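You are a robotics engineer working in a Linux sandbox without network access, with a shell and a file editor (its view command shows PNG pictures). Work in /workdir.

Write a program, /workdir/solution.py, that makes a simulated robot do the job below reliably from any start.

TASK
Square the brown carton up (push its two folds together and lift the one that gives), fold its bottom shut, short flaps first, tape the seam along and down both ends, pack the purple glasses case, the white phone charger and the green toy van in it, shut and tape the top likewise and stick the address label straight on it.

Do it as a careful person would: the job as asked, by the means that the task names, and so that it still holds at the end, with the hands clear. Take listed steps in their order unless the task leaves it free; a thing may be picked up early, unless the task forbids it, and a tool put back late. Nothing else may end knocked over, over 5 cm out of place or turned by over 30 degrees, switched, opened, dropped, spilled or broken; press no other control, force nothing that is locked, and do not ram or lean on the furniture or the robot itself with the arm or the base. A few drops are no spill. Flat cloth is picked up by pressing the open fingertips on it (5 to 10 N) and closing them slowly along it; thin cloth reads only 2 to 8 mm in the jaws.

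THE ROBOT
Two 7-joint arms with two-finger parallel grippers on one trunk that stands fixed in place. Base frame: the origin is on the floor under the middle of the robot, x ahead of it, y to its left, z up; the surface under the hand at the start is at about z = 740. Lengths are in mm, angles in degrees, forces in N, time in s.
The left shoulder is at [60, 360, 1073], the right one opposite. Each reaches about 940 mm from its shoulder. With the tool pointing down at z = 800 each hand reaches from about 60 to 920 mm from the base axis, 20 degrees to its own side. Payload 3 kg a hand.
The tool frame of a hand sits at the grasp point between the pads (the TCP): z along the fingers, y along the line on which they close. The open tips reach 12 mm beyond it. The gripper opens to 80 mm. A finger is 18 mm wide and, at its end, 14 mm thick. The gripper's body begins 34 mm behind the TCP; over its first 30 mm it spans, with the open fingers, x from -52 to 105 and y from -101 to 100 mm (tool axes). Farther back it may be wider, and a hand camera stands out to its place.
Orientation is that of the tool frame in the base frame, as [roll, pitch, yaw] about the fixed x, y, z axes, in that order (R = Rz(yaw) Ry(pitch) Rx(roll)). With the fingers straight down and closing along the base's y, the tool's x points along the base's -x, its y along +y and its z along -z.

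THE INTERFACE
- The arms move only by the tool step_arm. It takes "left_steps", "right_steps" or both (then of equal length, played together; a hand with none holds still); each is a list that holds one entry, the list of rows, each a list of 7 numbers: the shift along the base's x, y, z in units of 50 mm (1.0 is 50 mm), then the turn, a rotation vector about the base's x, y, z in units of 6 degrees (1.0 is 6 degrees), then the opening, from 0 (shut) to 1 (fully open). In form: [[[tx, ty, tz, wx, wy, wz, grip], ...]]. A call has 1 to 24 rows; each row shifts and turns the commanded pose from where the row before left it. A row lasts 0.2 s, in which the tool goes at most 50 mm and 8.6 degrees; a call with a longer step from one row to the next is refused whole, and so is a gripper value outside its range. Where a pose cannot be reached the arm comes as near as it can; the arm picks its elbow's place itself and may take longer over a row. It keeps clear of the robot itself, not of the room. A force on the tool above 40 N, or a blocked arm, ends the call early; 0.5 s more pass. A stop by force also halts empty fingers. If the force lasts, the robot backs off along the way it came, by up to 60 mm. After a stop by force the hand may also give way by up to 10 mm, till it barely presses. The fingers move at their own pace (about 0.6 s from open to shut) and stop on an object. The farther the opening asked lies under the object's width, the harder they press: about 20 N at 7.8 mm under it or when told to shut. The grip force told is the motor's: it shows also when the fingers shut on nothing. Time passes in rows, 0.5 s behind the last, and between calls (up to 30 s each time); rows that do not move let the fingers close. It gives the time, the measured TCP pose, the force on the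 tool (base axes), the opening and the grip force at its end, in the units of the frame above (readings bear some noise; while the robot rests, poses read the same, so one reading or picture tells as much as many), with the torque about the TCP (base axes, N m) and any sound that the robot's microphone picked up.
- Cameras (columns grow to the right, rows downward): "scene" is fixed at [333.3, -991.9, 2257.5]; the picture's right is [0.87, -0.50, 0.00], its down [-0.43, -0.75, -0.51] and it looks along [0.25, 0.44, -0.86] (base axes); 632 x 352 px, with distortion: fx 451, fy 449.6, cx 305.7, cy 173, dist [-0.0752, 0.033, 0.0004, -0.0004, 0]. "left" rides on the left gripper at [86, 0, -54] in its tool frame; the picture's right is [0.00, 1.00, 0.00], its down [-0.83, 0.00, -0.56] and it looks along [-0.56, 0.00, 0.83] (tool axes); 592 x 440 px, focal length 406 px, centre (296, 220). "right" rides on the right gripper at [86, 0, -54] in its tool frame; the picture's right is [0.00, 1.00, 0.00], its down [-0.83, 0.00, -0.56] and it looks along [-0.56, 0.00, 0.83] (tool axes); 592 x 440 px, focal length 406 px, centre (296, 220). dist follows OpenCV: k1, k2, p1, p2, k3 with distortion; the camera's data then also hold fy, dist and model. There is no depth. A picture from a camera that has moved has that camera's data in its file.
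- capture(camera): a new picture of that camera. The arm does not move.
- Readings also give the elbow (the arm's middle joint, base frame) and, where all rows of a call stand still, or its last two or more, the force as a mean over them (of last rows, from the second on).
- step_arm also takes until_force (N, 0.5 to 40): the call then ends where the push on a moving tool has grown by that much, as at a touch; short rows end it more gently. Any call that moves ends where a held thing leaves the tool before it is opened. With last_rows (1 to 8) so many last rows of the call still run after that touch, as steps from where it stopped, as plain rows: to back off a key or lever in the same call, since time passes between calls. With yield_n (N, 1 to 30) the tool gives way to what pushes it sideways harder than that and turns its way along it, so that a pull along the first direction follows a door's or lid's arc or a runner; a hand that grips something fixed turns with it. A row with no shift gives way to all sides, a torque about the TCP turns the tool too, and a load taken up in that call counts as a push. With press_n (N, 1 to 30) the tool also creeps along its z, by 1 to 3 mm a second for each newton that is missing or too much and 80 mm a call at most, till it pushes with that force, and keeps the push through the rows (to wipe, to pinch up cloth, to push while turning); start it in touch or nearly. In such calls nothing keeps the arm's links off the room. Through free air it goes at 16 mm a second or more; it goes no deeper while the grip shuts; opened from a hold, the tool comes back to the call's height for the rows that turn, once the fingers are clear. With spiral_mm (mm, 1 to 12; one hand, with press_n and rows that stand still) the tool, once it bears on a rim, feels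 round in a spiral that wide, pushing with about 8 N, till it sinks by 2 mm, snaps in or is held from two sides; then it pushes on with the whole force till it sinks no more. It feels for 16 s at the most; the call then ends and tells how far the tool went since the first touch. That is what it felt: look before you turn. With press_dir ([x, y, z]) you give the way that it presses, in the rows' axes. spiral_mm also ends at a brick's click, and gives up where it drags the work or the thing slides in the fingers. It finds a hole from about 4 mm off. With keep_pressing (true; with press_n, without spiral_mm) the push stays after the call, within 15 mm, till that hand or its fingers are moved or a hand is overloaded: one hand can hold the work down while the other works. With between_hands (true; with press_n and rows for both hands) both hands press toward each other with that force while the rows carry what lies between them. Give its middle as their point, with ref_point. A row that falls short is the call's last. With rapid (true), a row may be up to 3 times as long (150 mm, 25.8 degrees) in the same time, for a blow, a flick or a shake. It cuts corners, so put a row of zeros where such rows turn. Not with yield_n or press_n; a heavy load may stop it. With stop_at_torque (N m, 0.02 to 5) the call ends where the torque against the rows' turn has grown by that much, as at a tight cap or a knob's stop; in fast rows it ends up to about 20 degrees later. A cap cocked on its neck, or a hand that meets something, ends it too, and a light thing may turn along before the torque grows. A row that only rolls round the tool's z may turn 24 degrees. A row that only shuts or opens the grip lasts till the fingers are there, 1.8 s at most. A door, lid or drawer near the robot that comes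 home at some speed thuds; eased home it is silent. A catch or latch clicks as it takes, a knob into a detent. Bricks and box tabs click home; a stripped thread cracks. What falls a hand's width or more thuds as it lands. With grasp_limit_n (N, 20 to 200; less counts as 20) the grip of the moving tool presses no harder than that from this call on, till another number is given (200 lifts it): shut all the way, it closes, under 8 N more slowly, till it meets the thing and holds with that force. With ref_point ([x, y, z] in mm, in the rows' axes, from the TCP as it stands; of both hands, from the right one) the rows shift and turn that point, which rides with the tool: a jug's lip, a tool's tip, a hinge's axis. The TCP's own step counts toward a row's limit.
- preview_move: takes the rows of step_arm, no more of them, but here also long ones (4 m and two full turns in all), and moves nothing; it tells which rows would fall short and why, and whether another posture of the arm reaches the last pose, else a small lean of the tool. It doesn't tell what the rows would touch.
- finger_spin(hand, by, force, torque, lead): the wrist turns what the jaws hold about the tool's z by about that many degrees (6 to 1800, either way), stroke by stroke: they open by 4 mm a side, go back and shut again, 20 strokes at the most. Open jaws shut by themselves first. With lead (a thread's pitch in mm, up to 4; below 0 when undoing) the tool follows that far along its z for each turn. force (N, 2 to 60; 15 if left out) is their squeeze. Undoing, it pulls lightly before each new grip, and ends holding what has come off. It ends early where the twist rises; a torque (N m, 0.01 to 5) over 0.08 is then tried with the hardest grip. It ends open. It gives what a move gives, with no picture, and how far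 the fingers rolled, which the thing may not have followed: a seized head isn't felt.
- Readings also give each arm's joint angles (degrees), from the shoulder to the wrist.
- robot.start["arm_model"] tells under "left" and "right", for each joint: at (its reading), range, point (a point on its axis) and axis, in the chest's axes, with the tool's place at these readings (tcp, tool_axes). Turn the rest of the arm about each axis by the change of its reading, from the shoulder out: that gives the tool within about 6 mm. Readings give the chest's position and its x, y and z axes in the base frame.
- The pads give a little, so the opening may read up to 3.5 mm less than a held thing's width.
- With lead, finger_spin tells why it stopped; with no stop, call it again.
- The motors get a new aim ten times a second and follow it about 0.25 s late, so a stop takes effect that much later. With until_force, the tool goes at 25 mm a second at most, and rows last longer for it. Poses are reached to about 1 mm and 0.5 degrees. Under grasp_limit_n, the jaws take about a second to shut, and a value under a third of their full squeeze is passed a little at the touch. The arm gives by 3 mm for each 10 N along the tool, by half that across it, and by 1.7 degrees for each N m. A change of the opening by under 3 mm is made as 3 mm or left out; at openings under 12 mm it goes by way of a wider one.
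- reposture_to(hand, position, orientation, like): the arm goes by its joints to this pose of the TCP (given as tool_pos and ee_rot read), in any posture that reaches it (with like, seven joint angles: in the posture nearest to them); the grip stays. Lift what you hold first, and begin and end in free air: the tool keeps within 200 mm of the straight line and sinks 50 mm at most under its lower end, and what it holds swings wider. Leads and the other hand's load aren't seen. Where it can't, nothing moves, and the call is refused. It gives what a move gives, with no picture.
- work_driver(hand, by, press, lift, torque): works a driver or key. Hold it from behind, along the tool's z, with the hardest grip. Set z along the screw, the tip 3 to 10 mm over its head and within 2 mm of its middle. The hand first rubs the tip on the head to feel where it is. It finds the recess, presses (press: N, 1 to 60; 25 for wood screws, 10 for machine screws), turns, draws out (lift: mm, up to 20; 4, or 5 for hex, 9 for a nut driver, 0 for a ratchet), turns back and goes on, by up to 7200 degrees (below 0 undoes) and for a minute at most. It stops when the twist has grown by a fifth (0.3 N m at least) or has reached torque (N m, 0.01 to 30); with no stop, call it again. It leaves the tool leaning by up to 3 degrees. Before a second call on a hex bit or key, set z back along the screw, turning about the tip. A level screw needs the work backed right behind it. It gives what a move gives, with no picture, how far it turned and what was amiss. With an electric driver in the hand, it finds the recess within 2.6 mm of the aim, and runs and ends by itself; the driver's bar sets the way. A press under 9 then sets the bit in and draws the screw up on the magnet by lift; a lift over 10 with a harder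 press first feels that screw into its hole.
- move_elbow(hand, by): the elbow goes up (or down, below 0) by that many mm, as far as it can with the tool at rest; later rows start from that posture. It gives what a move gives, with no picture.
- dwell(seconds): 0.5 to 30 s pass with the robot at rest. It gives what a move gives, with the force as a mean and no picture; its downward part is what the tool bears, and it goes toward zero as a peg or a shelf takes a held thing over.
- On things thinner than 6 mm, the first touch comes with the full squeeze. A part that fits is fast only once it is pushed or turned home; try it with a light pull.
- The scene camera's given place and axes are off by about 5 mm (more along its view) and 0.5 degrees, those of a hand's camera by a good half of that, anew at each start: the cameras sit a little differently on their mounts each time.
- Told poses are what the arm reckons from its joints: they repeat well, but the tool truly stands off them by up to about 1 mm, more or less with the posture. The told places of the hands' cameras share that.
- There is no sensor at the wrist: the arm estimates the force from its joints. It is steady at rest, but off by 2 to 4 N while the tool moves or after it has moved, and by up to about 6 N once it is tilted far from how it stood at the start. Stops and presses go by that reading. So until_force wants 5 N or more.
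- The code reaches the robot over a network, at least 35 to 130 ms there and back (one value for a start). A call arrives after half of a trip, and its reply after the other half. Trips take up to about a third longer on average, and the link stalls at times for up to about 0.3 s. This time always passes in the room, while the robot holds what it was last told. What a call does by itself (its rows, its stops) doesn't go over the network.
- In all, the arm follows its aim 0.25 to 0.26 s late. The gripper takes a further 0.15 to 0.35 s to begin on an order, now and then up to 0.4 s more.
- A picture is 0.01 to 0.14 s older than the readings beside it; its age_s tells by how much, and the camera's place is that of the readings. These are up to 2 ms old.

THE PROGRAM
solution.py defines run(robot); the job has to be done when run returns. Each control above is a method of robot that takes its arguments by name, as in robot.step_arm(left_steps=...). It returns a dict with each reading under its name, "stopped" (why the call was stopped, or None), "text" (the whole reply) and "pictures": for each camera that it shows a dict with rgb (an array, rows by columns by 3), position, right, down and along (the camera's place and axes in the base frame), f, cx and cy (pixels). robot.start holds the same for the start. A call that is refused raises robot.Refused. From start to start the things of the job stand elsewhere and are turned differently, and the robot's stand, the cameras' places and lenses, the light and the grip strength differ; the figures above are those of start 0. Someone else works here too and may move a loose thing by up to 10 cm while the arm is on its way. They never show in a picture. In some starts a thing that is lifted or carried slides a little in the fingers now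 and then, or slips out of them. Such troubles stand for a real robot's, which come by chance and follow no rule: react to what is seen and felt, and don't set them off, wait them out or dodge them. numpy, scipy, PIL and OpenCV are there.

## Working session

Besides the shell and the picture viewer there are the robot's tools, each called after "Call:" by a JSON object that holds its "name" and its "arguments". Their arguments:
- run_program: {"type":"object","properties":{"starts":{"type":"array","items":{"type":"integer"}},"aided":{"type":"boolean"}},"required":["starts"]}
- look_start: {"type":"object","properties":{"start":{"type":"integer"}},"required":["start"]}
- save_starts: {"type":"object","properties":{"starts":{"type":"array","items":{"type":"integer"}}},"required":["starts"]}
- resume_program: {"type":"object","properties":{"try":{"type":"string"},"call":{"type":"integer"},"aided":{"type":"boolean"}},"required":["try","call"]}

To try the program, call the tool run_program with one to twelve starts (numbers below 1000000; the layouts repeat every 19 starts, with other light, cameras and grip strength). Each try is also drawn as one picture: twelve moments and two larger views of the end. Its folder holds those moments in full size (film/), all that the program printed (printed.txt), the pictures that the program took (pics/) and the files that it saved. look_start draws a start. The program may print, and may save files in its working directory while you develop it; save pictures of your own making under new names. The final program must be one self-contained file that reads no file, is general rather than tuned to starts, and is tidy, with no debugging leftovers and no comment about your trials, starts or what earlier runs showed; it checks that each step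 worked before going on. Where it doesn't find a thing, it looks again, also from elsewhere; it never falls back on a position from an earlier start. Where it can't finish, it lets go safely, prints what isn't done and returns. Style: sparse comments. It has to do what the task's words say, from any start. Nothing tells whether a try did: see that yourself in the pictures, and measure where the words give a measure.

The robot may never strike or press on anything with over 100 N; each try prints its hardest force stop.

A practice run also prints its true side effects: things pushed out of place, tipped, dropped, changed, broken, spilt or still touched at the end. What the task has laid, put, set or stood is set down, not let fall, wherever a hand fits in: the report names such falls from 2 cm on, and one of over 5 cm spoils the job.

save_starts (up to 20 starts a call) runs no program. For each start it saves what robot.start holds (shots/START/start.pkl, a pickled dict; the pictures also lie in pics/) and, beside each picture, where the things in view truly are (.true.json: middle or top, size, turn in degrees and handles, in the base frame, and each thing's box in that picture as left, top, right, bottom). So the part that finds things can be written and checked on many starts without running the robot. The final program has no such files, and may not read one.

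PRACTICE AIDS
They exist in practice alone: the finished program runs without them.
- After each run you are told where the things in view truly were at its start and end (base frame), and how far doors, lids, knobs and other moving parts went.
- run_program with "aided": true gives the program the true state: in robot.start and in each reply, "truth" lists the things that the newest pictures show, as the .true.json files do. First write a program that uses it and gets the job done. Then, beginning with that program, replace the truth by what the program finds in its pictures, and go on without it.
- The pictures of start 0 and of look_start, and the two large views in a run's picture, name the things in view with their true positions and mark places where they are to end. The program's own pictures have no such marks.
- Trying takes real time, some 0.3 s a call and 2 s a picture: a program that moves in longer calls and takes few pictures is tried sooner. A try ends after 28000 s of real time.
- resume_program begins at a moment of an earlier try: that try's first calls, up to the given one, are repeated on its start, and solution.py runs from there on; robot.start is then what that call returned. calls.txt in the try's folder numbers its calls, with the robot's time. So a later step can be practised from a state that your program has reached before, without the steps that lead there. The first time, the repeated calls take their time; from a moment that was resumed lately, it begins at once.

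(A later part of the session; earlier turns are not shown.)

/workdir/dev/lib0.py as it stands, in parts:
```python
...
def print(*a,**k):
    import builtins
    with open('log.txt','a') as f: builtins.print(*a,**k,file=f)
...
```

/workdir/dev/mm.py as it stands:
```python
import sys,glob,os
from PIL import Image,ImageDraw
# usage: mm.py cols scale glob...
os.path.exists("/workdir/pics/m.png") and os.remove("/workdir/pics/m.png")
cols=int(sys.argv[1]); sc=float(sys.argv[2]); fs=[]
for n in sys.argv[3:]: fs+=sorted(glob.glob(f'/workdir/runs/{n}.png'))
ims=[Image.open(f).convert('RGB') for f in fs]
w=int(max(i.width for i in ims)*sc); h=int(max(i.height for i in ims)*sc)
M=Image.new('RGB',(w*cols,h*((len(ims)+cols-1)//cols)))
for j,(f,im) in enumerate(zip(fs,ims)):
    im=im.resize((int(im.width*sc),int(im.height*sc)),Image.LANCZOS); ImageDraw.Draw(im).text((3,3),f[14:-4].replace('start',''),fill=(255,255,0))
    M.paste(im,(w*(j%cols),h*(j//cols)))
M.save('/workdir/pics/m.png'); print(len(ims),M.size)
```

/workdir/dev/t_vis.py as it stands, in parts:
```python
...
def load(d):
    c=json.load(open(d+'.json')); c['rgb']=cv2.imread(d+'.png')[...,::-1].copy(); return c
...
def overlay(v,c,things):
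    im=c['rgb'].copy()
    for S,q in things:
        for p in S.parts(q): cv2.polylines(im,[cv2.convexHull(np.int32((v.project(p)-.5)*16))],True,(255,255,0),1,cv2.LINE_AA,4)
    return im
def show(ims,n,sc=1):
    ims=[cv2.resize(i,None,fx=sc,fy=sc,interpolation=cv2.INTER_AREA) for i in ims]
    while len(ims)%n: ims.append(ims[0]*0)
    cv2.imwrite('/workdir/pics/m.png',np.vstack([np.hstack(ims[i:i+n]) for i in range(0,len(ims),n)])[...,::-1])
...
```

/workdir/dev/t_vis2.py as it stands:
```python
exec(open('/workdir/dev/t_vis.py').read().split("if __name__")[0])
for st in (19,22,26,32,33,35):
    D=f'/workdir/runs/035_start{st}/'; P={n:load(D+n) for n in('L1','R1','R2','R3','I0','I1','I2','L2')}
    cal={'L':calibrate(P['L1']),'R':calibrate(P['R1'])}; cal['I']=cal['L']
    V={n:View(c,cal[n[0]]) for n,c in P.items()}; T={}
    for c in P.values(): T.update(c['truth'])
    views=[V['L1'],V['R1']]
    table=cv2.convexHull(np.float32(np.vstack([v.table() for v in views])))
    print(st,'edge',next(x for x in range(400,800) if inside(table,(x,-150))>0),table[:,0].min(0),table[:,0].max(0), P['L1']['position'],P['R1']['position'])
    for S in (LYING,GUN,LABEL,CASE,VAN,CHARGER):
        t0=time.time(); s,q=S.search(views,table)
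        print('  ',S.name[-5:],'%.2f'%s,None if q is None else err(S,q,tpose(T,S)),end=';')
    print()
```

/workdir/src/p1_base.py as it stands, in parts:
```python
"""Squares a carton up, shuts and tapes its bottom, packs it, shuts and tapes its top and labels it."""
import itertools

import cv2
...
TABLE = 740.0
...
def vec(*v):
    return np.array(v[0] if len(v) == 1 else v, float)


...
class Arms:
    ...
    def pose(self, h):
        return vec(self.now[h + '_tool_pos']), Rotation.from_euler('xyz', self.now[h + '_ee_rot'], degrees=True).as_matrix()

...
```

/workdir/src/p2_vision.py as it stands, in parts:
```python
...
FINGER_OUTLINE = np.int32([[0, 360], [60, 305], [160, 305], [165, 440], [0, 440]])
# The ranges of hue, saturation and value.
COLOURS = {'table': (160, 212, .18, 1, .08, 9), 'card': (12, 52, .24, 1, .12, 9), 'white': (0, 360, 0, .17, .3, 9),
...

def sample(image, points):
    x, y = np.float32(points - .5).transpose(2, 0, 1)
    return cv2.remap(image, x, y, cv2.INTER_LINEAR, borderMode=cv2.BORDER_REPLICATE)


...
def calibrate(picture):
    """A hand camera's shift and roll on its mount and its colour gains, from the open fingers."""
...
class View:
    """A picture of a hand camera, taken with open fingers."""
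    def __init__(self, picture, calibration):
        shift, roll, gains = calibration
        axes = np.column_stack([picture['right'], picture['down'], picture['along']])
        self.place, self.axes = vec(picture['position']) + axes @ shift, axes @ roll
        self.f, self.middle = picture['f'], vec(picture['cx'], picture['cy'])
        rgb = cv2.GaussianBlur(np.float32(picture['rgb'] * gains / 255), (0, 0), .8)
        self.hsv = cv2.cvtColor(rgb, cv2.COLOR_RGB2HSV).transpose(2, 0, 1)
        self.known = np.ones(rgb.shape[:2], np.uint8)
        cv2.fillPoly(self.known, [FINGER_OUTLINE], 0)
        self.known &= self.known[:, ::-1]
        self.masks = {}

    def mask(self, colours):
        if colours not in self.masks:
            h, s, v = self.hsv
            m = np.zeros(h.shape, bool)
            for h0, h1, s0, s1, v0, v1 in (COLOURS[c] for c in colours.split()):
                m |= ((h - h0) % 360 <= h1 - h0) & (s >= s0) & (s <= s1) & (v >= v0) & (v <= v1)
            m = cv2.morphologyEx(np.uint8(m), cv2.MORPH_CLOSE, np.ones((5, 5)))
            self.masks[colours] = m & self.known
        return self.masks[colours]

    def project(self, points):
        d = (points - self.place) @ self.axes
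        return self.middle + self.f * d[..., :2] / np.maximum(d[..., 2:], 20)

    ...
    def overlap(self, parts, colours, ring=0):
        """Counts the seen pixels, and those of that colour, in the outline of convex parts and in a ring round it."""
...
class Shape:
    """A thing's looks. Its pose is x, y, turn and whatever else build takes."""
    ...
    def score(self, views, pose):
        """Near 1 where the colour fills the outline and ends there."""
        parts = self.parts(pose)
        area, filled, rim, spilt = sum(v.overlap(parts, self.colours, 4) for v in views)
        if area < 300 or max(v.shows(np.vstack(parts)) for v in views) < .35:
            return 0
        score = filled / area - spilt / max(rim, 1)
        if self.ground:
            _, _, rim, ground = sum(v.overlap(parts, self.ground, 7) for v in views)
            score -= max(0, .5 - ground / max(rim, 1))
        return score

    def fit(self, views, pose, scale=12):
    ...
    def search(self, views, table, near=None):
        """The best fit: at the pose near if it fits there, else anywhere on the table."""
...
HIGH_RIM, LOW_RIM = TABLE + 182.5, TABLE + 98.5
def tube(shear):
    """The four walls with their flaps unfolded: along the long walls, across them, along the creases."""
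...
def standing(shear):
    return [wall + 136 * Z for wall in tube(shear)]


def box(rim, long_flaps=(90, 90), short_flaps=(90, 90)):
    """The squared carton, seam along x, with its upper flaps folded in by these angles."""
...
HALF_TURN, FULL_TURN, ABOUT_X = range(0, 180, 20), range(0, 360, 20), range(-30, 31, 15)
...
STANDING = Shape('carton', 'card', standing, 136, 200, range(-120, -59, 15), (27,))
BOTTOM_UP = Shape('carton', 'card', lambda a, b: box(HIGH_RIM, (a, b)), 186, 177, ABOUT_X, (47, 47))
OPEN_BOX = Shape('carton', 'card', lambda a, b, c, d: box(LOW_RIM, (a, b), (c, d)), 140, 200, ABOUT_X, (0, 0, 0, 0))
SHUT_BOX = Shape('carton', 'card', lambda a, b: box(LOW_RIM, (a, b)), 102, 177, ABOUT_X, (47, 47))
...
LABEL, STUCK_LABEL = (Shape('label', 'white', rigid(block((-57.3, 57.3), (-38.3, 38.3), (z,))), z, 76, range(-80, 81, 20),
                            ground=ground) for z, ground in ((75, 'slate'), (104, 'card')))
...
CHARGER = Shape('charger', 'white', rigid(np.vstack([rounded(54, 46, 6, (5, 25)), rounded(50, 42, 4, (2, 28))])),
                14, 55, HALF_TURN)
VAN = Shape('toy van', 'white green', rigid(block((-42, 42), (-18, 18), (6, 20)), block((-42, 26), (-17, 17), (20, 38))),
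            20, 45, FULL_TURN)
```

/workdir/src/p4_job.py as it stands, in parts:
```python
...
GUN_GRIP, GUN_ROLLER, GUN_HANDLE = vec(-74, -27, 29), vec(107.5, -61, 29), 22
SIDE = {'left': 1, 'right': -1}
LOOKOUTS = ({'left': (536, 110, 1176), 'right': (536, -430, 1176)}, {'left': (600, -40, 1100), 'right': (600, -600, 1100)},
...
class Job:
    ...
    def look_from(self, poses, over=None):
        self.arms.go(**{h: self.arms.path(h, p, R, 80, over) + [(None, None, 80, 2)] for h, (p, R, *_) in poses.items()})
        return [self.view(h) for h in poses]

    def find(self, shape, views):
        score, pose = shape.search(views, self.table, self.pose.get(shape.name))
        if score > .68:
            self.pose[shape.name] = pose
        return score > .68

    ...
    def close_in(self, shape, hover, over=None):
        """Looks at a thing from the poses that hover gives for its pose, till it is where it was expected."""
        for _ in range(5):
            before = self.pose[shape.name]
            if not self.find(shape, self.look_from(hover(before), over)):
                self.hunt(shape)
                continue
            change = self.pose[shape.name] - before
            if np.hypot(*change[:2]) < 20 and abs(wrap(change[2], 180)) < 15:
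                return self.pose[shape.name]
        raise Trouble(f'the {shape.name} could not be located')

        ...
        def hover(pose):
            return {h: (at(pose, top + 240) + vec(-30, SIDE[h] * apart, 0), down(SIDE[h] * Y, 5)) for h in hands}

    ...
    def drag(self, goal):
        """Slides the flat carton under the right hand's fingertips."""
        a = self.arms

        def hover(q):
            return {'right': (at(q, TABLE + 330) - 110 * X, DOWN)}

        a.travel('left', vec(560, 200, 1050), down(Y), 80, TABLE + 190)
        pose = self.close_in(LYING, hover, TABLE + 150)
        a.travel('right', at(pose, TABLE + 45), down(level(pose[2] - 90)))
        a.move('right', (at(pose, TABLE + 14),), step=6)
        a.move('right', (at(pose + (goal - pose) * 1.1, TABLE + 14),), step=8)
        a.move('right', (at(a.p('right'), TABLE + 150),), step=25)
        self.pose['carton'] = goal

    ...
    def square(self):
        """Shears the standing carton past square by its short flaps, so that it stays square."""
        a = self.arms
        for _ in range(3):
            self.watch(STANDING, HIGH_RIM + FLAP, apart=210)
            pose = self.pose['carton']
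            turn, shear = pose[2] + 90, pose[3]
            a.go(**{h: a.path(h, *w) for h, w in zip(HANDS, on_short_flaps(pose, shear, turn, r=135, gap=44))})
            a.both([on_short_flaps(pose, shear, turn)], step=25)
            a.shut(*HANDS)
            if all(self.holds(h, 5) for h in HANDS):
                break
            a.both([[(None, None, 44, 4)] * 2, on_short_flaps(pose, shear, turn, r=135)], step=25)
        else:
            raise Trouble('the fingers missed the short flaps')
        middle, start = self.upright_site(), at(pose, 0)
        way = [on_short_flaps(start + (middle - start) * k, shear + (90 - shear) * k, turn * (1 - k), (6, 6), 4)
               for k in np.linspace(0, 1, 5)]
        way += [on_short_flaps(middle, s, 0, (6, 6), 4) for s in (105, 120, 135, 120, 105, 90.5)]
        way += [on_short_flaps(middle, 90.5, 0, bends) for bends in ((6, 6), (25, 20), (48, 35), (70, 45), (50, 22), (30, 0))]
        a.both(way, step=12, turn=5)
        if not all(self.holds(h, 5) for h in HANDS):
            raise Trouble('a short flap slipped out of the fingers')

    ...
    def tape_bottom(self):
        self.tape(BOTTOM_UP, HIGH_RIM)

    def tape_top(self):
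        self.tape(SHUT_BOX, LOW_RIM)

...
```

```bash
cd /workdir; cut -c1-230 runs/038_start9/log.txt; echo; tail -32 runs/038_start17/log.txt | cut -c1-200
```

```text
== survey
1 t2 look_from:42 L 535,110,1176 F-0,0,0 g80 q16,-5,11,108,1,76,27 R 536,-430,1176 F1,-0,1 g80 q-5,-15,-3,119,-1,75,-8 |  
   see carton 0.91 [ 734.  -270.5  -90.2    2.5] true |  0.5s
   see tape gun 0.92 [ 779.7 -578.9    9.9] true |  0.1s
   see label 0.43 [871.   53.8  -0.6] true ([875.0, 55.0, 815.0], -90.0, 0) 0.1s
4 t4 look_from:42 L 535,110,1176 F-0,0,0 g80 q16,-5,11,108,1,76,27 R 536,-430,1176 F1,-0,1 g80 q-5,-15,-3,119,-1,75,-8 |  
   see label 0.44 [871.1  54.5  -0.1] true ([875.0, 55.0, 815.0], -90.0, 0) 0.1s
7 t7 look_from:42 L 600,-40,1100 F-2,-0,-0 g80 q24,22,15,85,-6,74,40 R 600,-600,1100 F2,0,1 g80 q-12,6,-12,106,2,67,-25 | @684,-270,747 bf-90 
   see label 0.40 [908.1 337.6  -1.3] true ([875.0, 55.0, 815.0], -90.0, 0) 0.1s
10 t10 look_from:42 L 600,271,1100 F-1,-1,0 g80 q6,-1,4,116,0,66,9 R 600,-249,1100 F1,2,0 g80 q6,-1,6,115,0,66,12 | @684,-270,747 bf-90 
   see label 0.69 [872.2  58.4   4.2] true ([875.0, 55.0, 815.0], -90.0, 0) 0.1s
   see glasses case 0.93 [672.5   5.2   2.1] true ([675.0, 5.0, 758.0], 2.0, 0) 0.1s
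   see toy van 0.95 [697.3 144.  261.3] true ([699.0, 145.0, 759.0], -99.0, 0) 0.1s
   see charger 0.88 [603.5 199.3  32.3] true ([598.0, 195.0, 754.0], 123.0, 0) 0.1s
== done survey call 13 site [ 640. -130.    0.] edge 535
== clear_table
14 t14 look_from:42 L 665,6,902 F-0,-1,-1 g80 q21,43,10,79,-2,67,33 | @684,-270,747 bf-90 
   see glasses case 0.90 [674.8   5.8   1.6] true ([675.0, 5.0, 758.0], 2.0, 0) 0.0s
16 t16 pick:114 L 675,6,828 F-1,-1,-0 g75 q22,51,10,76,-3,62,32 | @684,-270,747 bf-90 
17 t18 pick:115 L 671,6,804 F-2,-2,0 g75 q22,53,9,77,-3,59,32 | @684,-270,747 bf-90 
18 t20 pick:115 L 664,6,770 F1,-1,0 g75 q22,55,9,78,-3,56,32 | @684,-270,747 bf-90 
19 t22 pick:116 L 664,6,770 F1,-1,0 g54 q22,55,9,78,-3,56,32 | @684,-270,747 bf-90 
20 t24 pick:119 L 674,6,823 F-2,0,-0 g54 q22,51,9,77,-3,61,32 | @684,-270,747 bf-90 
21 t27 park:138 L 785,261,824 F-1,-0,0 g54 q3,56,9,68,-14,66,-29 | @684,-270,747 bf-90 
22 t28 lower:95 L 778,268,778 F-1,0,-0 g54 q3,59,8,70,-15,61,-29 | @684,-270,747 bf-90 
23 t30 lower:96 L 779,267,769 F-2,-0,1 g54 q3,60,8,69,-15,60,-29 | @684,-270,747 bf-90 stopped in row 4 (left hand): the force on the tool changed by as much as was asked; the commanded pose now lies on the row's line, as far alon
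24 t33 release:127 L 785,260,828 F0,1,0 g75 q4,56,9,68,-14,66,-29 | @684,-270,747 bf-90 
== done clear_table call 25 site [ 640. -130.    0.] edge 535
== open_carton
26 t36 drag:172 L 560,200,1050 F-2,0,-0 g80 q-4,-3,22,125,1,58,-73 | @684,-270,747 bf-90 
27 t38 look_from:42 R 624,-270,1070 F2,0,2 g80 q5,4,4,114,-0,62,9 | @684,-270,747 bf-90 
   see carton 0.92 [ 734.1 -268.9  -90.3    2.3] true | @684,-270,747 bf-90 0.1s
29 t41 drag:174 R 733,-268,785 F1,1,0 g80 q5,46,3,95,-3,40,10 | @684,-270,747 bf-90 
30 t43 drag:175 R 735,-268,766 F-6,-0,22 g80 q6,48,2,94,-3,38,10 | @685,-270,747 bf-90 
31 t46 drag:176 R 653,-259,766 F9,-2,20 g80 q7,38,2,114,-4,27,13 | @604,-261,747 bf-90 
32 t48 drag:177 R 646,-259,890 F-0,-1,2 g80 q6,22,4,118,-2,41,12 | @600,-261,747 bf-90 
33 t51 look_from:42 L 654,-35,930 F-2,-0,0 g80 q13,38,24,90,-10,50,-53 R 653,-486,930 F2,1,1 g80 q-27,21,14,112,4,49,-106 | @604,-261,747 bl-90 
   see carton 0.84 [ 651.5 -259.9  -90.1    1.8] true | @604,-261,747 bl-90 0.1s
36 t53 open_carton:192 L 652,-35,794 F-1,-0,2 g60 q16,50,20,90,-13,38,-52 R 652,-485,800 F2,1,2 g60 q-26,35,13,113,1,35,-106 | @604,-261,747 bl-90 
37 t54 open_carton:193 L 652,-35,754 F-1,-1,0 g60 q17,55,19,88,-14,36,-51 R 652,-485,760 F1,1,0 g60 q-25,40,12,111,0,31,-106 | @604,-261,747 bl-90 
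38 t56 open_carton:194 L 652,-45,753 F-1,8,-1 g60 q18,56,18,86,-14,37,-51 R 652,-475,761 F2,-6,1 g60 q-24,40,12,112,0,31,-105 | @604,-260,747 bl-90 
39 t57 open_carton:196 L 661,-45,754 F-2,9,1 g60 q18,57,18,83,-14,38,-51 R 660,-475,761 F1,-8,1 g60 q-24,41,12,110,-0,32,-104 | @609,-260,747 bl-90 
40 t58 open_carton:197 L 664,-46,754 F0,27,4 g60 q18,58,18,82,-15,39,-51 R 660,-475,763 F2,-27,2 g60 q-23,40,11,110,-1,31,-104 |lw3 @611,-261,748 bl89 
41 t63 open_carton:198 L 663,-45,754 F1,13,1 g60 q18,57,18,83,-14,38,-51 R 660,-465,814 F1,-12,4 g60 q-24,34,13,112,0,36,-103 |lw20 @610,-256,773 bl-90 
42 t68 open_carton:201 L 661,-43,754 F1,4,3 g60 q8,58,28,90,-9,28,-61 R 660,-402,895 F2,-3,4 g60 q-21,24,16,115,2,43,-98 |lw57 @608,-224,816 bl-90 
43 t73 open_carton:201 L 659,-25,754 F-1,-1,-0 g60 q16,55,19,88,-14,36,-53 R 660,-488,803 F2,-0,1 g60 q-26,36,13,111,0,36,-105 |lw16 @608,-258,767 bl-90 
44 t75 look_from:42 L 659,-35,930 F-0,-1,-2 g80 q13,38,24,89,-10,52,-53 R 660,-477,930 F1,1,1 g80 q-28,22,16,112,3,49,-104 |lw16 @608,-258,767 bl-90 
   see carton 0.87 [ 655.1 -257.7  -90.3   15.8] true |lw16 @608,-258,767 bl-90 0.1s
== done open_carton call 47 site [ 640. -130.    0.] edge 535
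== stand_up
48 t82 stand_up:220 L 579,270,1151 F-2,1,-1 g80 q-7,-6,18,113,-3,73,-78 R 506,-328,800 F0,-2,0 g50 q-82,56,65,151,-156,45,19 |lw16 @604,-258,767 bf-90 
49 t83 stand_up:222 R 551,-328,800 F-1,-0,0 g50 q-76,57,64,144,-152,42,16 |lw16 @604,-258,767 bf-90 
50 t86 stand_up:223 R 555,-329,843 F-1,-2,1 g6 q-80,53,70,145,-147,40,15 |bbf-15 @610,-254,802 bf89 
51 t90 stand_up:231 R 620,-299,1022 F-1,0,1 g3 q-70,41,88,116,-45,69,-54 |lw27 @580,-234,954 bf-90 
52 t92 stand_up:234 R 686,-195,1019 F0,-1,-0 g3 q-42,46,74,97,-46,74,-48 |lw27 @646,-130,951 bf-90 
53 t93 stand_up:235 R 686,-195,1006 F0,-0,-0 g3 q-42,46,73,98,-46,72,-48 |lw27 @646,-130,938 bf-90 
54 t94 stand_up:236 R 686,-195,994 F0,-1,1 g3 q-42,47,72,99,-47,71,-48 |lw26 @646,-130,927 bf-90 stopped in row 4 (right hand): the force on the tool changed by as much as was asked; the commanded pose now lies on the row's line, 
55 t97 stand_up:237 R 685,-196,1064 F1,-1,2 g30 q-43,42,76,94,-42,77,-51 |lw26 @646,-130,927 bf-90 
== done stand_up call 56 site [ 640. -130.    0.] edge 535
== square
57 t100 look_from:42 L 613,80,1248 F0,-1,1 g80 q7,16,27,72,-12,96,-58 R 613,-340,1248 F0,-1,2 g80 q-75,31,102,91,-35,97,-65 |lw26 @646,-130,927 bf-90 
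   see carton 0.54 [ 646.7 -128.5  -90.1   24.8] true |lw26 @646,-130,927 bf-90 0.1s
60 t104 look_from:42 L 536,110,1177 F-1,-0,1 g80 q5,-5,22,108,2,76,26 R 536,-430,1176 F-1,1,1 g80 q-117,32,122,117,-27,82,14 |lw26 @646,-130,927 bf-90 
   see carton 0.87 [ 645.9 -127.4  -89.4   24.5] true |lw26 @646,-130,927 bf-90 0.1s
63 t108 look_from:42 L 616,82,1248 F-0,-1,1 g80 q8,16,26,72,-11,96,-58 R 616,-338,1248 F1,-0,2 g80 q-74,31,101,91,-35,97,-65 |lw26 @646,-130,927 bf-90 
   see carton 0.54 [ 646.4 -128.3  -90.3   24.9] true |lw26 @646,-130,927 bf-90 0.1s
66 t112 look_from:42 L 537,110,1176 F-0,-0,-0 g80 q6,-5,21,108,2,76,26 R 536,-430,1177 F1,1,2 g80 q-117,32,123,118,-27,82,14 |lw26 @646,-130,927 bf-90 
   see carton 0.91 [ 646.3 -128.8  -89.8   24.9] true |lw26 @646,-130,927 bf-90 0.1s
69 t116 look_from:42 L 617,82,1248 F0,1,-0 g80 q9,16,24,72,-11,96,-58 R 616,-339,1248 F0,1,2 g80 q-75,30,100,90,-34,97,-66 |lw26 @646,-130,927 bf-90 
   see carton 0.56 [ 646.5 -128.7  -90.2   24.9] true |lw26 @646,-130,927 bf-90 0.1s
72 t120 look_from:42 L 536,110,1177 F-1,-1,1 g80 q7,-5,20,108,2,76,26 R 536,-430,1177 F-0,1,3 g80 q-118,31,123,117,-26,82,13 |lw26 @646,-130,927 bf-90 
   see carton 0.89 [ 646.2 -128.9  -89.6   25. ] true |lw26 @646,-130,927 bf-90 0.1s
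75 t124 look_from:42 L 617,82,1248 F-1,-0,0 g80 q10,16,23,72,-11,96,-58 R 616,-339,1248 F1,-1,1 g80 q-75,29,100,91,-34,96,-66 |lw26 @646,-130,927 bf-90 
   see carton 0.55 [ 646.6 -128.2  -90.2   24.7] true |lw26 @646,-130,927 bf-90 0.1s
78 t127 look_from:42 L 536,110,1176 F0,0,0 g80 q8,-5,19,108,1,76,26 R 536,-430,1176 F1,0,2 g80 q-118,32,123,118,-26,82,13 |lw26 @646,-130,927 bf-90 
   see carton 0.92 [ 646.1 -129.2  -89.7   24.9] true |lw26 @646,-130,927 bf-90 0.1s
81 t131 look_from:42 L 617,81,1248 F-0,-0,0 g80 q10,16,22,72,-10,96,-59 R 617,-338,1248 F-0,0,2 g80 q-75,29,100,90,-33,96,-66 |lw26 @646,-130,927 bf-90 
   see carton 0.55 [ 646.4 -128.4  -90.2   24.9] true |lw26 @646,-130,927 bf-90 0.1s
84 t135 look_from:42 L 536,110,1176 F1,0,-1 g80 q9,-5,18,108,1,76,26 R 536,-430,1176 F2,0,2 g80 q-118,31,123,118,-26,82,13 |lw26 @646,-130,927 bf-90 
   see carton 0.89 [ 646.3 -128.4  -89.4   24.7] true |lw26 @646,-130,927 bf-90 0.1s
FAILED the carton could not be located

== survey
1 t3 look_from:42 L 536,110,1176 F-2,0,-1 g80 q-11,-6,37,108,4,76,25 R 536,-431,1176 F1,1,-1 g80 q-9,-15,0,119,0,75,-8 |  
   see carton 0.88 [ 732.5 -370.5  -89.9    0.5] true |  0.5s
   see tape gun 0.94 [ 776.1 -677.1   10.7] true |  0.1s
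   see label 0.76 [874.  -40.2   0.3] true ([875.0, -45.0, 815.0], -90.0, 0) 0.1s
   see glasses case 0.95 [738.9 108.2  13.8] true ([737.0, 104.0, 758.0], -166.0, 0) 0.1s
   see toy van 0.82 [779.4 -33.8  -9. ] true ([781.0, -38.0, 759.0], -8.0, 0) 0.1s
   see charger 0.86 [671.2 -66.6 165.3] true ([680.0, -72.0, 754.0], -105.0, 0) 0.1s
== done survey call 4 site [ 640.  -201.3    0. ] edge 528
== clear_table
5 t10 look_from:42 L 744,-25,912 F-1,3,-2 g80 q1,52,40,81,-59,45,-119 | @684,-370,747 bf-90 
6 t12 look_from:42 L 752,-30,902 F-1,1,1 g80 q1,54,40,80,-60,42,-126 | @684,-370,747 bf-90 
   see toy van 0.86 [667.3 -89.2 254.8] true ([781.0, -38.0, 759.0], -8.0, 0) 0.1s
8 t15 look_from:42 L 688,-15,882 F-2,1,0 g80 q-9,56,48,85,-21,49,-70 | @684,-370,747 bf-90 
   see toy van 0.52 [673.4 -63.7 -31. ] true ([781.0, -38.0, 759.0], -8.0, 0) 0.1s
10 t20 look_from:42 L 536,110,1175 F-1,1,-1 g80 q-23,-7,48,108,5,76,24 R 536,-430,1176 F0,1,1 g80 q-9,-15,0,119,0,75,-8 |  
   see toy van 0.87 [779.5 -33.5  -9.2] true ([781.0, -38.0, 759.0], -8.0, 0) 0.1s
13 t26 look_from:42 L 744,-23,912 F-2,2,-0 g80 q-4,55,48,81,-66,48,-118 | @684,-370,747 bf-90 
14 t27 look_from:42 L 752,-28,902 F-0,1,-1 g80 q-3,57,47,80,-68,46,-124 | @684,-370,747 bf-90 
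   see toy van 0.91 [667.  -89.1 254.6] true ([781.0, -38.0, 759.0], -8.0, 0) 0.1s
16 t30 look_from:42 L 687,-14,880 F-1,1,-1 g80 q-13,60,54,85,-30,51,-65 | @684,-370,747 bf-90 
   see toy van 0.45 [674.2 -84.5 274.4] true ([781.0, -38.0, 759.0], -8.0, 0) 0.1s
18 t35 look_from:42 L 536,112,1174 F-1,2,-1 g80 q-39,-10,62,109,10,77,20 R 536,-430,1176 F0,1,1 g80 q-9,-15,0,119,0,75,-8 |  
   see toy van 0.85 [779.5 -33.6  -8. ] true ([781.0, -38.0, 759.0], -8.0, 0) 0.1s
21 t41 look_from:42 L 743,-24,911 F-2,1,2 g80 q-7,59,55,80,-73,53,-114 | @684,-370,747 bf-90 
22 t42 look_from:42 L 752,-29,900 F-1,1,0 g80 q-6,62,54,79,-75,50,-121 | @684,-370,747 bf-90 
   see toy van 0.85 [667.1 -89.3 254.8] true ([781.0, -38.0, 759.0], -8.0, 0) 0.1s
FAILED the toy van could not be located
```

```bash
cd /workdir; python3 dev/mm.py 3 .6 '038_start9/v002l' '038_start9/v058l' '038_start9/v059r' '038_start17/v007l' '038_start17/v009l' '038_start9/v034l'
```

```text
6 (1065, 528)
```

View /workdir/pics/m.png

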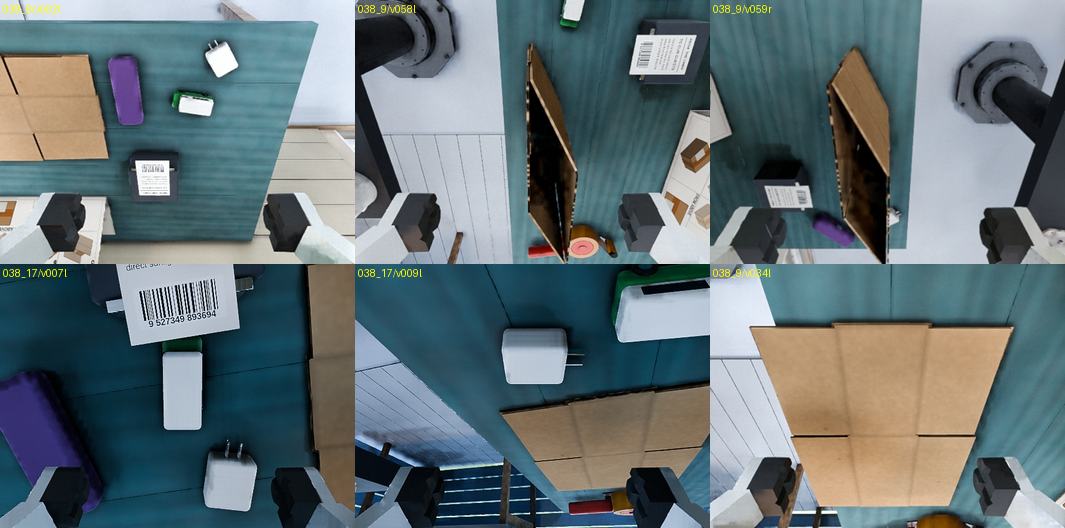

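```bash
cd /workdir; python3 - <<'E'
s=open('src/p2_vision.py').read()
old=s[s.index("# The ranges of hue"):s.index("def sample")]
s=s.replace(old,"""# The ranges of hue, of saturation and of brightness, the table's being 1.
COLOURS = {'table': (160, 212, .18, 1, .2, 9), 'card': (12, 52, .24, 1, .2, 9), 'white': (0, 360, 0, .17, .95, 9),
           'purple': (235, 305, .28, 1, .2, 9), 'green': (85, 160, .35, 1, .2, 9), 'red': (-25, 14, .35, 1, .35, 9),
           'slate': (198, 260, .05, 1, 0, .95), 'black': (-140, 150, 0, 1, 0, .3)}


""")
s=s.replace("""        self.known = np.ones(rgb.shape[:2], np.uint8)
""","""        h, s, v = self.hsv
        teal = v[(np.abs(h - 190) < 12) & (s > .25)]
        v /= np.median(teal) if teal.size > 5000 else .4
        self.known = np.ones(rgb.shape[:2], np.uint8)
""")
s=s.replace("""    def project(self, points):""","""    def without(self, parts):
        \"\"\"The same view with the outlines of these parts left out.\"\"\"
        view, drawn = copy.copy(self), np.zeros_like(self.known)
        for part in parts:
            cv2.fillConvexPoly(drawn, cv2.convexHull(np.int32(self.project(part))), 1)
        view.known, view.masks = self.known & ~cv2.dilate(drawn, np.ones((9, 9))), {}
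        return view

    def project(self, points):""")
for n in('STANDING','BOTTOM_UP','SHUT_BOX'): s=s.replace(f"{n} = Shape('carton', 'card',",f"{n} = Shape('carton', 'card black',")
s=s.replace("OPEN_BOX = Shape('carton', 'card', lambda a, b, c, d: box(LOW_RIM, (a, b), (c, d)), 140, 200, ABOUT_X, (0, 0, 0, 0))","OPEN_BOX = Shape('carton', 'card black purple', lambda a, b, c, d: box(LOW_RIM, (a, b), (c, d)), 140, 200, ABOUT_X,\n                 (0, 0, 0, 0))")
open('src/p2_vision.py','w').write(s)
s=open('src/p1_base.py').read()
s=s.replace("import itertools\n","import copy\nimport itertools\n")
open('src/p1_base.py','w').write(s)
s=open('src/p4_job.py').read()
s=s.replace("""    def find(self, shape, views):
""","""    def find(self, shape, views, among=()):
        parts = [part for other in among if other is not shape and other.name in self.pose
                 for part in other.parts(self.pose[other.name])]
        views = [v.without(parts) for v in views] if parts else views
""")
s=s.replace("""            if not self.find(shape, self.look_from(hover(before), over)):""","""            if not self.find(shape, self.look_from(hover(before), over), WHITE_THINGS * (shape in WHITE_THINGS)):""")
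s=s.replace("""SIDE = {'left'""","""WHITE_THINGS = (LABEL, VAN, CHARGER)
SIDE = {'left'""")
s=s.replace("TABLE + 14),), step=6)","TABLE + 20),), step=6)").replace("* 1.1, TABLE + 14)","* 1.03, TABLE + 20)")
open('src/p4_job.py','w').write(s)
E
cat > dev/tv.py <<'E'
# usage: tv.py RUN SHAPE pic[,pic] [near...]  -> overlay in pics/m.png
exec(open('/workdir/dev/t_vis.py').read().split("if __name__")[0])
def setup(run):
    D=glob.glob(f'/workdir/runs/{run}*')[0]+'/'; st=D.split('start')[1].strip('/')
    F=[f for f in sorted(glob.glob(f'/workdir/runs/*_start{st}/v002l.png'))][-1][:-9]
    P={'l':load(F+'v002l'),'r':load(F+'v003r')}; cal={k:calibrate(c) for k,c in P.items()}
    table=cv2.convexHull(np.float32(np.vstack([View(P[k],cal[k]).table() for k in 'lr'])))
    def V(n):
        c=load(D+'v'+n); v=View(c,cal[n[-1]]); v.c=c; return v
    return V,table
def tint(v,S,q):
    c=dict(v.c); m=v.mask(S.colours)>0; im=c['rgb'].copy(); im[~m]=im[~m]//3+40; c['rgb']=im
    return overlay(v,c,[(S,q)] if q is not None else [])
if __name__=='__main__':
    V,table=setup(sys.argv[1]); S=globals()[sys.argv[2]]; vs=[V(n) for n in sys.argv[3].split(',')]
    s,q=S.search(vs,table,vec([float(x) for x in sys.argv[4:]]) if sys.argv[4:] else None); print('%.2f'%s,q)
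    show([tint(v,S,q) for v in vs],len(vs),.7)
E
cat > /tmp/d.py <<'E'
__name__='x'; exec(open('/workdir/dev/tv.py').read())
V,t=setup('038_start9'); ims=[]
for S,ns,near in((LABEL,'002l',None),(STANDING,'058l 059r',(648,-130,-90,27))):
    vs=[V(n) for n in ns.split()]; s,q=S.search(vs,t,near and vec(near)); print(s,q); ims+=[tint(v,S,q) for v in vs]
V,t=setup('038_start17')
v=V('007l').without(LABEL.parts(vec(874,-40,0))+CHARGER.parts(vec(671,-66.6,165))); s,q=VAN.search([v],t,vec(779,-34,-9)); print(s,q); ims.append(tint(v,VAN,q))
v=V('007l'); s,q=VAN.fit([v],vec(667,-89,255)); print(s,q); ims.append(tint(v,VAN,q))
v=V('002l'); s,q=LABEL.search([v],t); print(s,q); ims.append(tint(v,LABEL,q))
show(ims,3,.6)
E
python3 /tmp/d.py; python3 dev/t_vis2.py | cut -c1-220 | grep -v edge
```

```text
0.9343798449612404 [871.   53.8  -0.7]
0.6977858501261083 [ 646.7 -126.8  -90.    24.4]
0.9881902825602558 [782.1 -38.3  -8.5]
0.7630993015935471 [667.5 -89.2 254.8]
0.9263134555191217 [873.7 -40.    0.4]
   arton 0.95 [-2.7 -0.  -0.4  3.2];   e gun 0.00 None;   label 0.92 [-0.5  0.3 -0.3];    case 0.96 [ 0.4 -0.8  0.1];   y van 0.92 [ 0.9 -0.8 -2.2];   arger 0.95 [-8.  -1.1  0.7];
   arton 0.91 [-0.  -2.9 -0.3  2. ];   e gun 0.00 None;   label 0.85 [ 1.4 -1.8 -0.6];    case 0.88 [ 0.3 -1.3 -0.7];   y van 0.91 [ 0.7 -1.7 -1.9];   arger 0.96 [-6.9  0.8 -0.1];
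   arton 0.92 [0.8 1.5 0.5 1.6];   e gun 0.00 None;   label 0.93 [-0.1 -2.   0.1];    case 0.96 [-0.4  1.7 -0.1];   y van 0.96 [-0.6 -2.4  0.6];   arger 0.95 [-6.3 -1.6 -0.4];
   arton 0.93 [ 0.7 -0.   0.3  1.6];   e gun 0.00 None;   label 0.94 [-0.4 -0.1  0.5];    case 0.97 [ 0.3  0.1 -0.3];   y van 0.90 [-0.6  0.5  1.5];   arger 0.91 [-7.7 -0.4 -0.6];
   arton 0.92 [ 0.1 -0.5 -0.2  1.2];   e gun 0.00 None;   label 0.94 [-2.1  1.5  0.5];    case 0.97 [-1.2  0.9  0.2];   y van 0.88 [ 3.2  0.3 -3.1];   arger 0.95 [-8.9  1.2 -0. ];
   arton 0.91 [ 0.8  0.4 -0.1  2.2];   e gun 0.00 None;   label 0.95 [-1.5  1.5 -0.3];    case 0.79 [ 0.7  1.6 -0.2];   y van 0.94 [-0.2  1.4  0.9];   arger 0.92 [-6.3 -1.6  0.1];
```

View /workdir/pics/m.png

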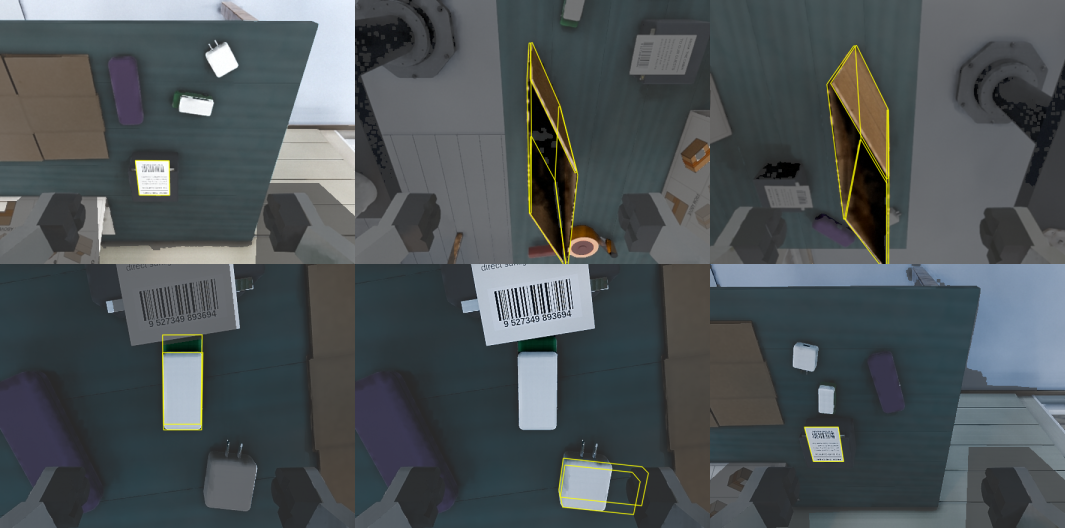

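```bash
cd /workdir; cat > /tmp/d.py <<'E'
__name__='x'; exec(open('/workdir/dev/tv.py').read())
V,t=setup('038_start9'); ims=[]
for blk in ((-140,150,0,1,0,.3),(0,360,0,1,0,.3)):
  COLOURS['black']=blk
  vs=[V(n) for n in ('058l','059r')]; s,q=STANDING.search(vs,t,vec(648,-130,-90,27)); print(s,q,[v.overlap(STANDING.parts(q),STANDING.colours,4) for v in vs])
for v in vs:
    ims.append(overlay(v,{'rgb':np.dstack([v.mask(STANDING.colours)*160]*3)},[(STANDING,q)])[:,220:420])
    ims.append(np.uint8(255*(v.c['rgb']/255)**.5)[:,220:420])
show(ims,4,1.1)
E
python3 /tmp/d.py
```

```text
0.6977858501261083 [ 646.7 -126.8  -90.    24.4] [array([16405., 15470.,  5091.,  1795.]), array([25848., 25033.,  3893.,   548.])]
0.694418165021928 [ 646.7 -127.3  -90.    24.6] [array([16499., 16134.,  5078.,  1982.]), array([25936., 25153.,  3948.,   532.])]
```

View /workdir/pics/m.png

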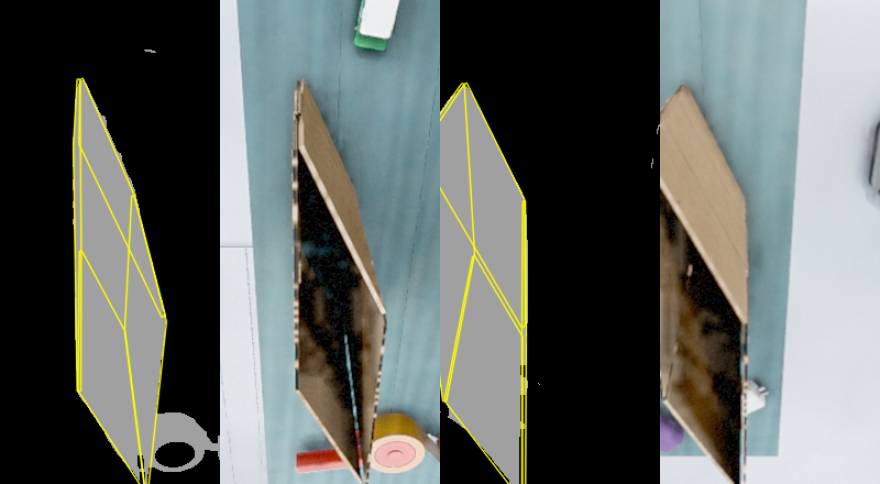

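```bash
cd /workdir; python3 - <<'E'
s=open('src/p2_vision.py').read()
s=s.replace("v.overlap(parts, self.colours, 4) for v in views)","v.overlap(parts, self.colours, 4 if self.width < 100 else 10) for v in views)")
s=s.replace("return [wall + 136 * Z for wall in tube(shear)]","return [np.vstack(tube(shear)) + 136 * Z]")
open('src/p2_vision.py','w').write(s)
E
python3 dev/tv.py 038_start9 STANDING 058l,059r 648 -130 -90 27;  python3 dev/tv.py 038_start9 STANDING 061l,062r; grep -A8 "== stand_up" runs/038_start13/log.txt | cut -c1-170; grep -A22 "== open_carton" runs/038_start13/log.txt | cut -c1-200;  python3 - <<'E'
import pickle
s=pickle.load(open('/workdir/shots/9/start.pkl','rb')); print(s['arm_model']['left']['range'],s['arm_model']['right']['range'])
E
```

```text
0.89 [ 646.7 -126.8  -90.    24.6]
0.95 [ 646.3 -128.3  -89.3   25. ]
== stand_up
42 t75 stand_up:220 L 579,269,1151 F1,-1,-1 g80 q-3,-6,14,113,-4,73,-78 R 490,-320,800 F-0,2,0 g50 q-82,54,66,154,-157,46,22 |lw16 @588,-248,766 bf-90 
43 t77 stand_up:222 R 534,-320,800 F-1,-0,-1 g50 q-77,56,64,146,-153,44,18 |lw16 @588,-248,766 bf-90 
44 t79 stand_up:223 R 538,-320,843 F1,0,0 g8 q-81,51,71,148,-146,40,17 |bbf-11 @594,-246,805 bf-90 
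45 t83 stand_up:231 R 604,-291,1021 F-2,-0,-1 g3 q-73,40,91,120,-44,68,-52 |lw27 @565,-225,952 bf89 
46 t85 stand_up:234 R 686,-195,1019 F-0,0,-1 g3 q-42,45,73,97,-44,73,-49 |lw26 @646,-130,950 bf89 
47 t86 stand_up:235 R 686,-194,1006 F-1,1,-1 g3 q-42,45,72,98,-45,72,-48 |lw26 @646,-129,937 bf89 
48 t87 stand_up:236 R 686,-195,994 F-1,1,0 g3 q-42,46,72,98,-46,71,-48 |lw25 @648,-129,927 bf89 stopped in row 4 (right hand): the force on the tool changed by as much as
49 t90 stand_up:237 R 686,-196,1065 F-2,0,2 g30 q-42,42,75,93,-41,78,-51 |lw25 @648,-128,927 bf89 
== open_carton
17 t28 drag:172 L 560,200,1049 F1,-2,-2 g80 q-2,-3,19,125,1,58,-73 | @660,-242,747 bl69 
18 t30 look_from:42 R 595,-259,1070 F-0,1,1 g80 q8,-0,2,119,0,61,11 | @657,-242,747 bf70 
   see carton 0.94 [ 704.1 -259.4 -110.8    2.2] true | @657,-242,747 bf70 0.1s
20 t32 drag:174 R 704,-259,786 F-1,1,1 g80 q10,42,-1,102,1,36,29 | @657,-242,747 bf70 
21 t33 drag:175 R 705,-259,765 F-11,-2,24 g80 q10,44,-1,101,1,34,29 | @658,-241,747 bf70 
22 t36 drag:176 R 624,-290,765 F7,3,21 g80 q8,34,-1,122,1,23,27 | @578,-271,747 bf70 
23 t38 drag:177 R 618,-292,890 F0,1,0 g80 q8,17,-1,125,1,38,27 | @574,-273,747 bf70 
24 t42 look_from:42 L 706,-78,931 F1,-1,-2 g80 q19,54,23,61,-12,66,-74 R 544,-499,929 F-0,0,-0 g80 q-18,5,0,136,13,40,-97 | @574,-273,747 bf70 
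   see carton 0.91 [ 622.7 -291.8 -110.4    2.4] true | @578,-274,747 bl70 0.1s
27 t44 open_carton:192 L 701,-81,794 F1,-1,-0 g60 q20,65,21,61,-13,55,-74 R 544,-503,799 F-1,-0,-0 g60 q-20,23,3,135,18,23,-104 | @578,-274,747 bl70 
28 t45 open_carton:193 L 701,-80,755 F1,-2,-0 g60 q21,70,20,58,-13,53,-74 R 544,-503,760 F-1,0,0 g60 q-21,29,4,133,20,18,-105 | @578,-274,747 bl70 
29 t47 open_carton:194 L 698,-90,754 F3,8,-0 g60 q22,70,20,56,-14,54,-73 R 548,-493,760 F-4,-7,-1 g60 q-20,29,4,133,19,18,-104 | @578,-274,747 bl70 
30 t51 open_carton:196 L 671,-37,754 F-1,6,2 g60 q19,57,16,82,-11,39,-55 R 670,-466,760 F1,-9,-0 g60 q-16,41,5,108,8,33,-109 | @591,-252,747 bl-90 
31 t52 open_carton:197 L 674,-38,754 F-1,27,5 g60 q20,58,16,80,-11,40,-55 R 669,-466,762 F1,-26,-0 g60 q-15,41,4,108,8,32,-109 | @592,-252,747 bl89 
32 t56 open_carton:198 L 672,-38,754 F3,12,2 g60 q19,57,16,82,-11,39,-55 R 670,-456,814 F-1,-11,2 g60 q-14,34,4,110,9,37,-108 |lw21 @592,-246,774 bl-90 
33 t61 open_carton:201 L 672,-35,756 F-1,3,3 g60 q9,58,26,88,-5,29,-64 R 670,-393,895 F-0,-4,3 g60 q-10,24,6,113,8,44,-101 |lw57 @591,-216,816 bl-90 
34 t66 open_carton:201 L 670,-17,754 F1,-2,1 g60 q17,55,16,86,-11,37,-56 R 670,-479,803 F0,0,-1 g60 q-17,36,4,109,9,37,-110 |lw16 @592,-248,766 bl-90 
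35 t68 look_from:42 L 670,-27,930 F-0,-2,-2 g80 q15,38,21,88,-7,52,-55 R 669,-468,929 F0,-0,0 g80 q-16,22,5,110,8,50,-107 |lw16 @592,-248,766 bl-90 
   see carton 0.92 [ 639.  -249.3  -90.1   16.2] true |lw16 @592,-248,766 bl-90 0.1s
38 t69 look_from:42 L 639,-28,930 F1,-2,0 g80 q14,34,22,95,-7,48,-54 R 638,-470,929 F-1,0,-0 g80 q-18,18,5,117,8,47,-108 |lw16 @592,-248,766 bl-90 
   see carton 0.94 [ 639.2 -249.5  -90.2   15.9] true |lw16 @592,-248,766 bl-90 0.1s
== done open_carton call 41 site [ 640. -130.    0.] edge 536
[[-164.0, 164.0], [-99.0, 99.0], [-164.0, 164.0], [6.0, 174.0], [-164.0, 164.0], [-33.0, 179.0], [-209.0, 119.0]] [[-164.0, 164.0], [-99.0, 99.0], [-164.0, 164.0], [6.0, 174.0], [-164.0, 164.0], [-33.0, 179.0], [-209.0, 119.0]]
```

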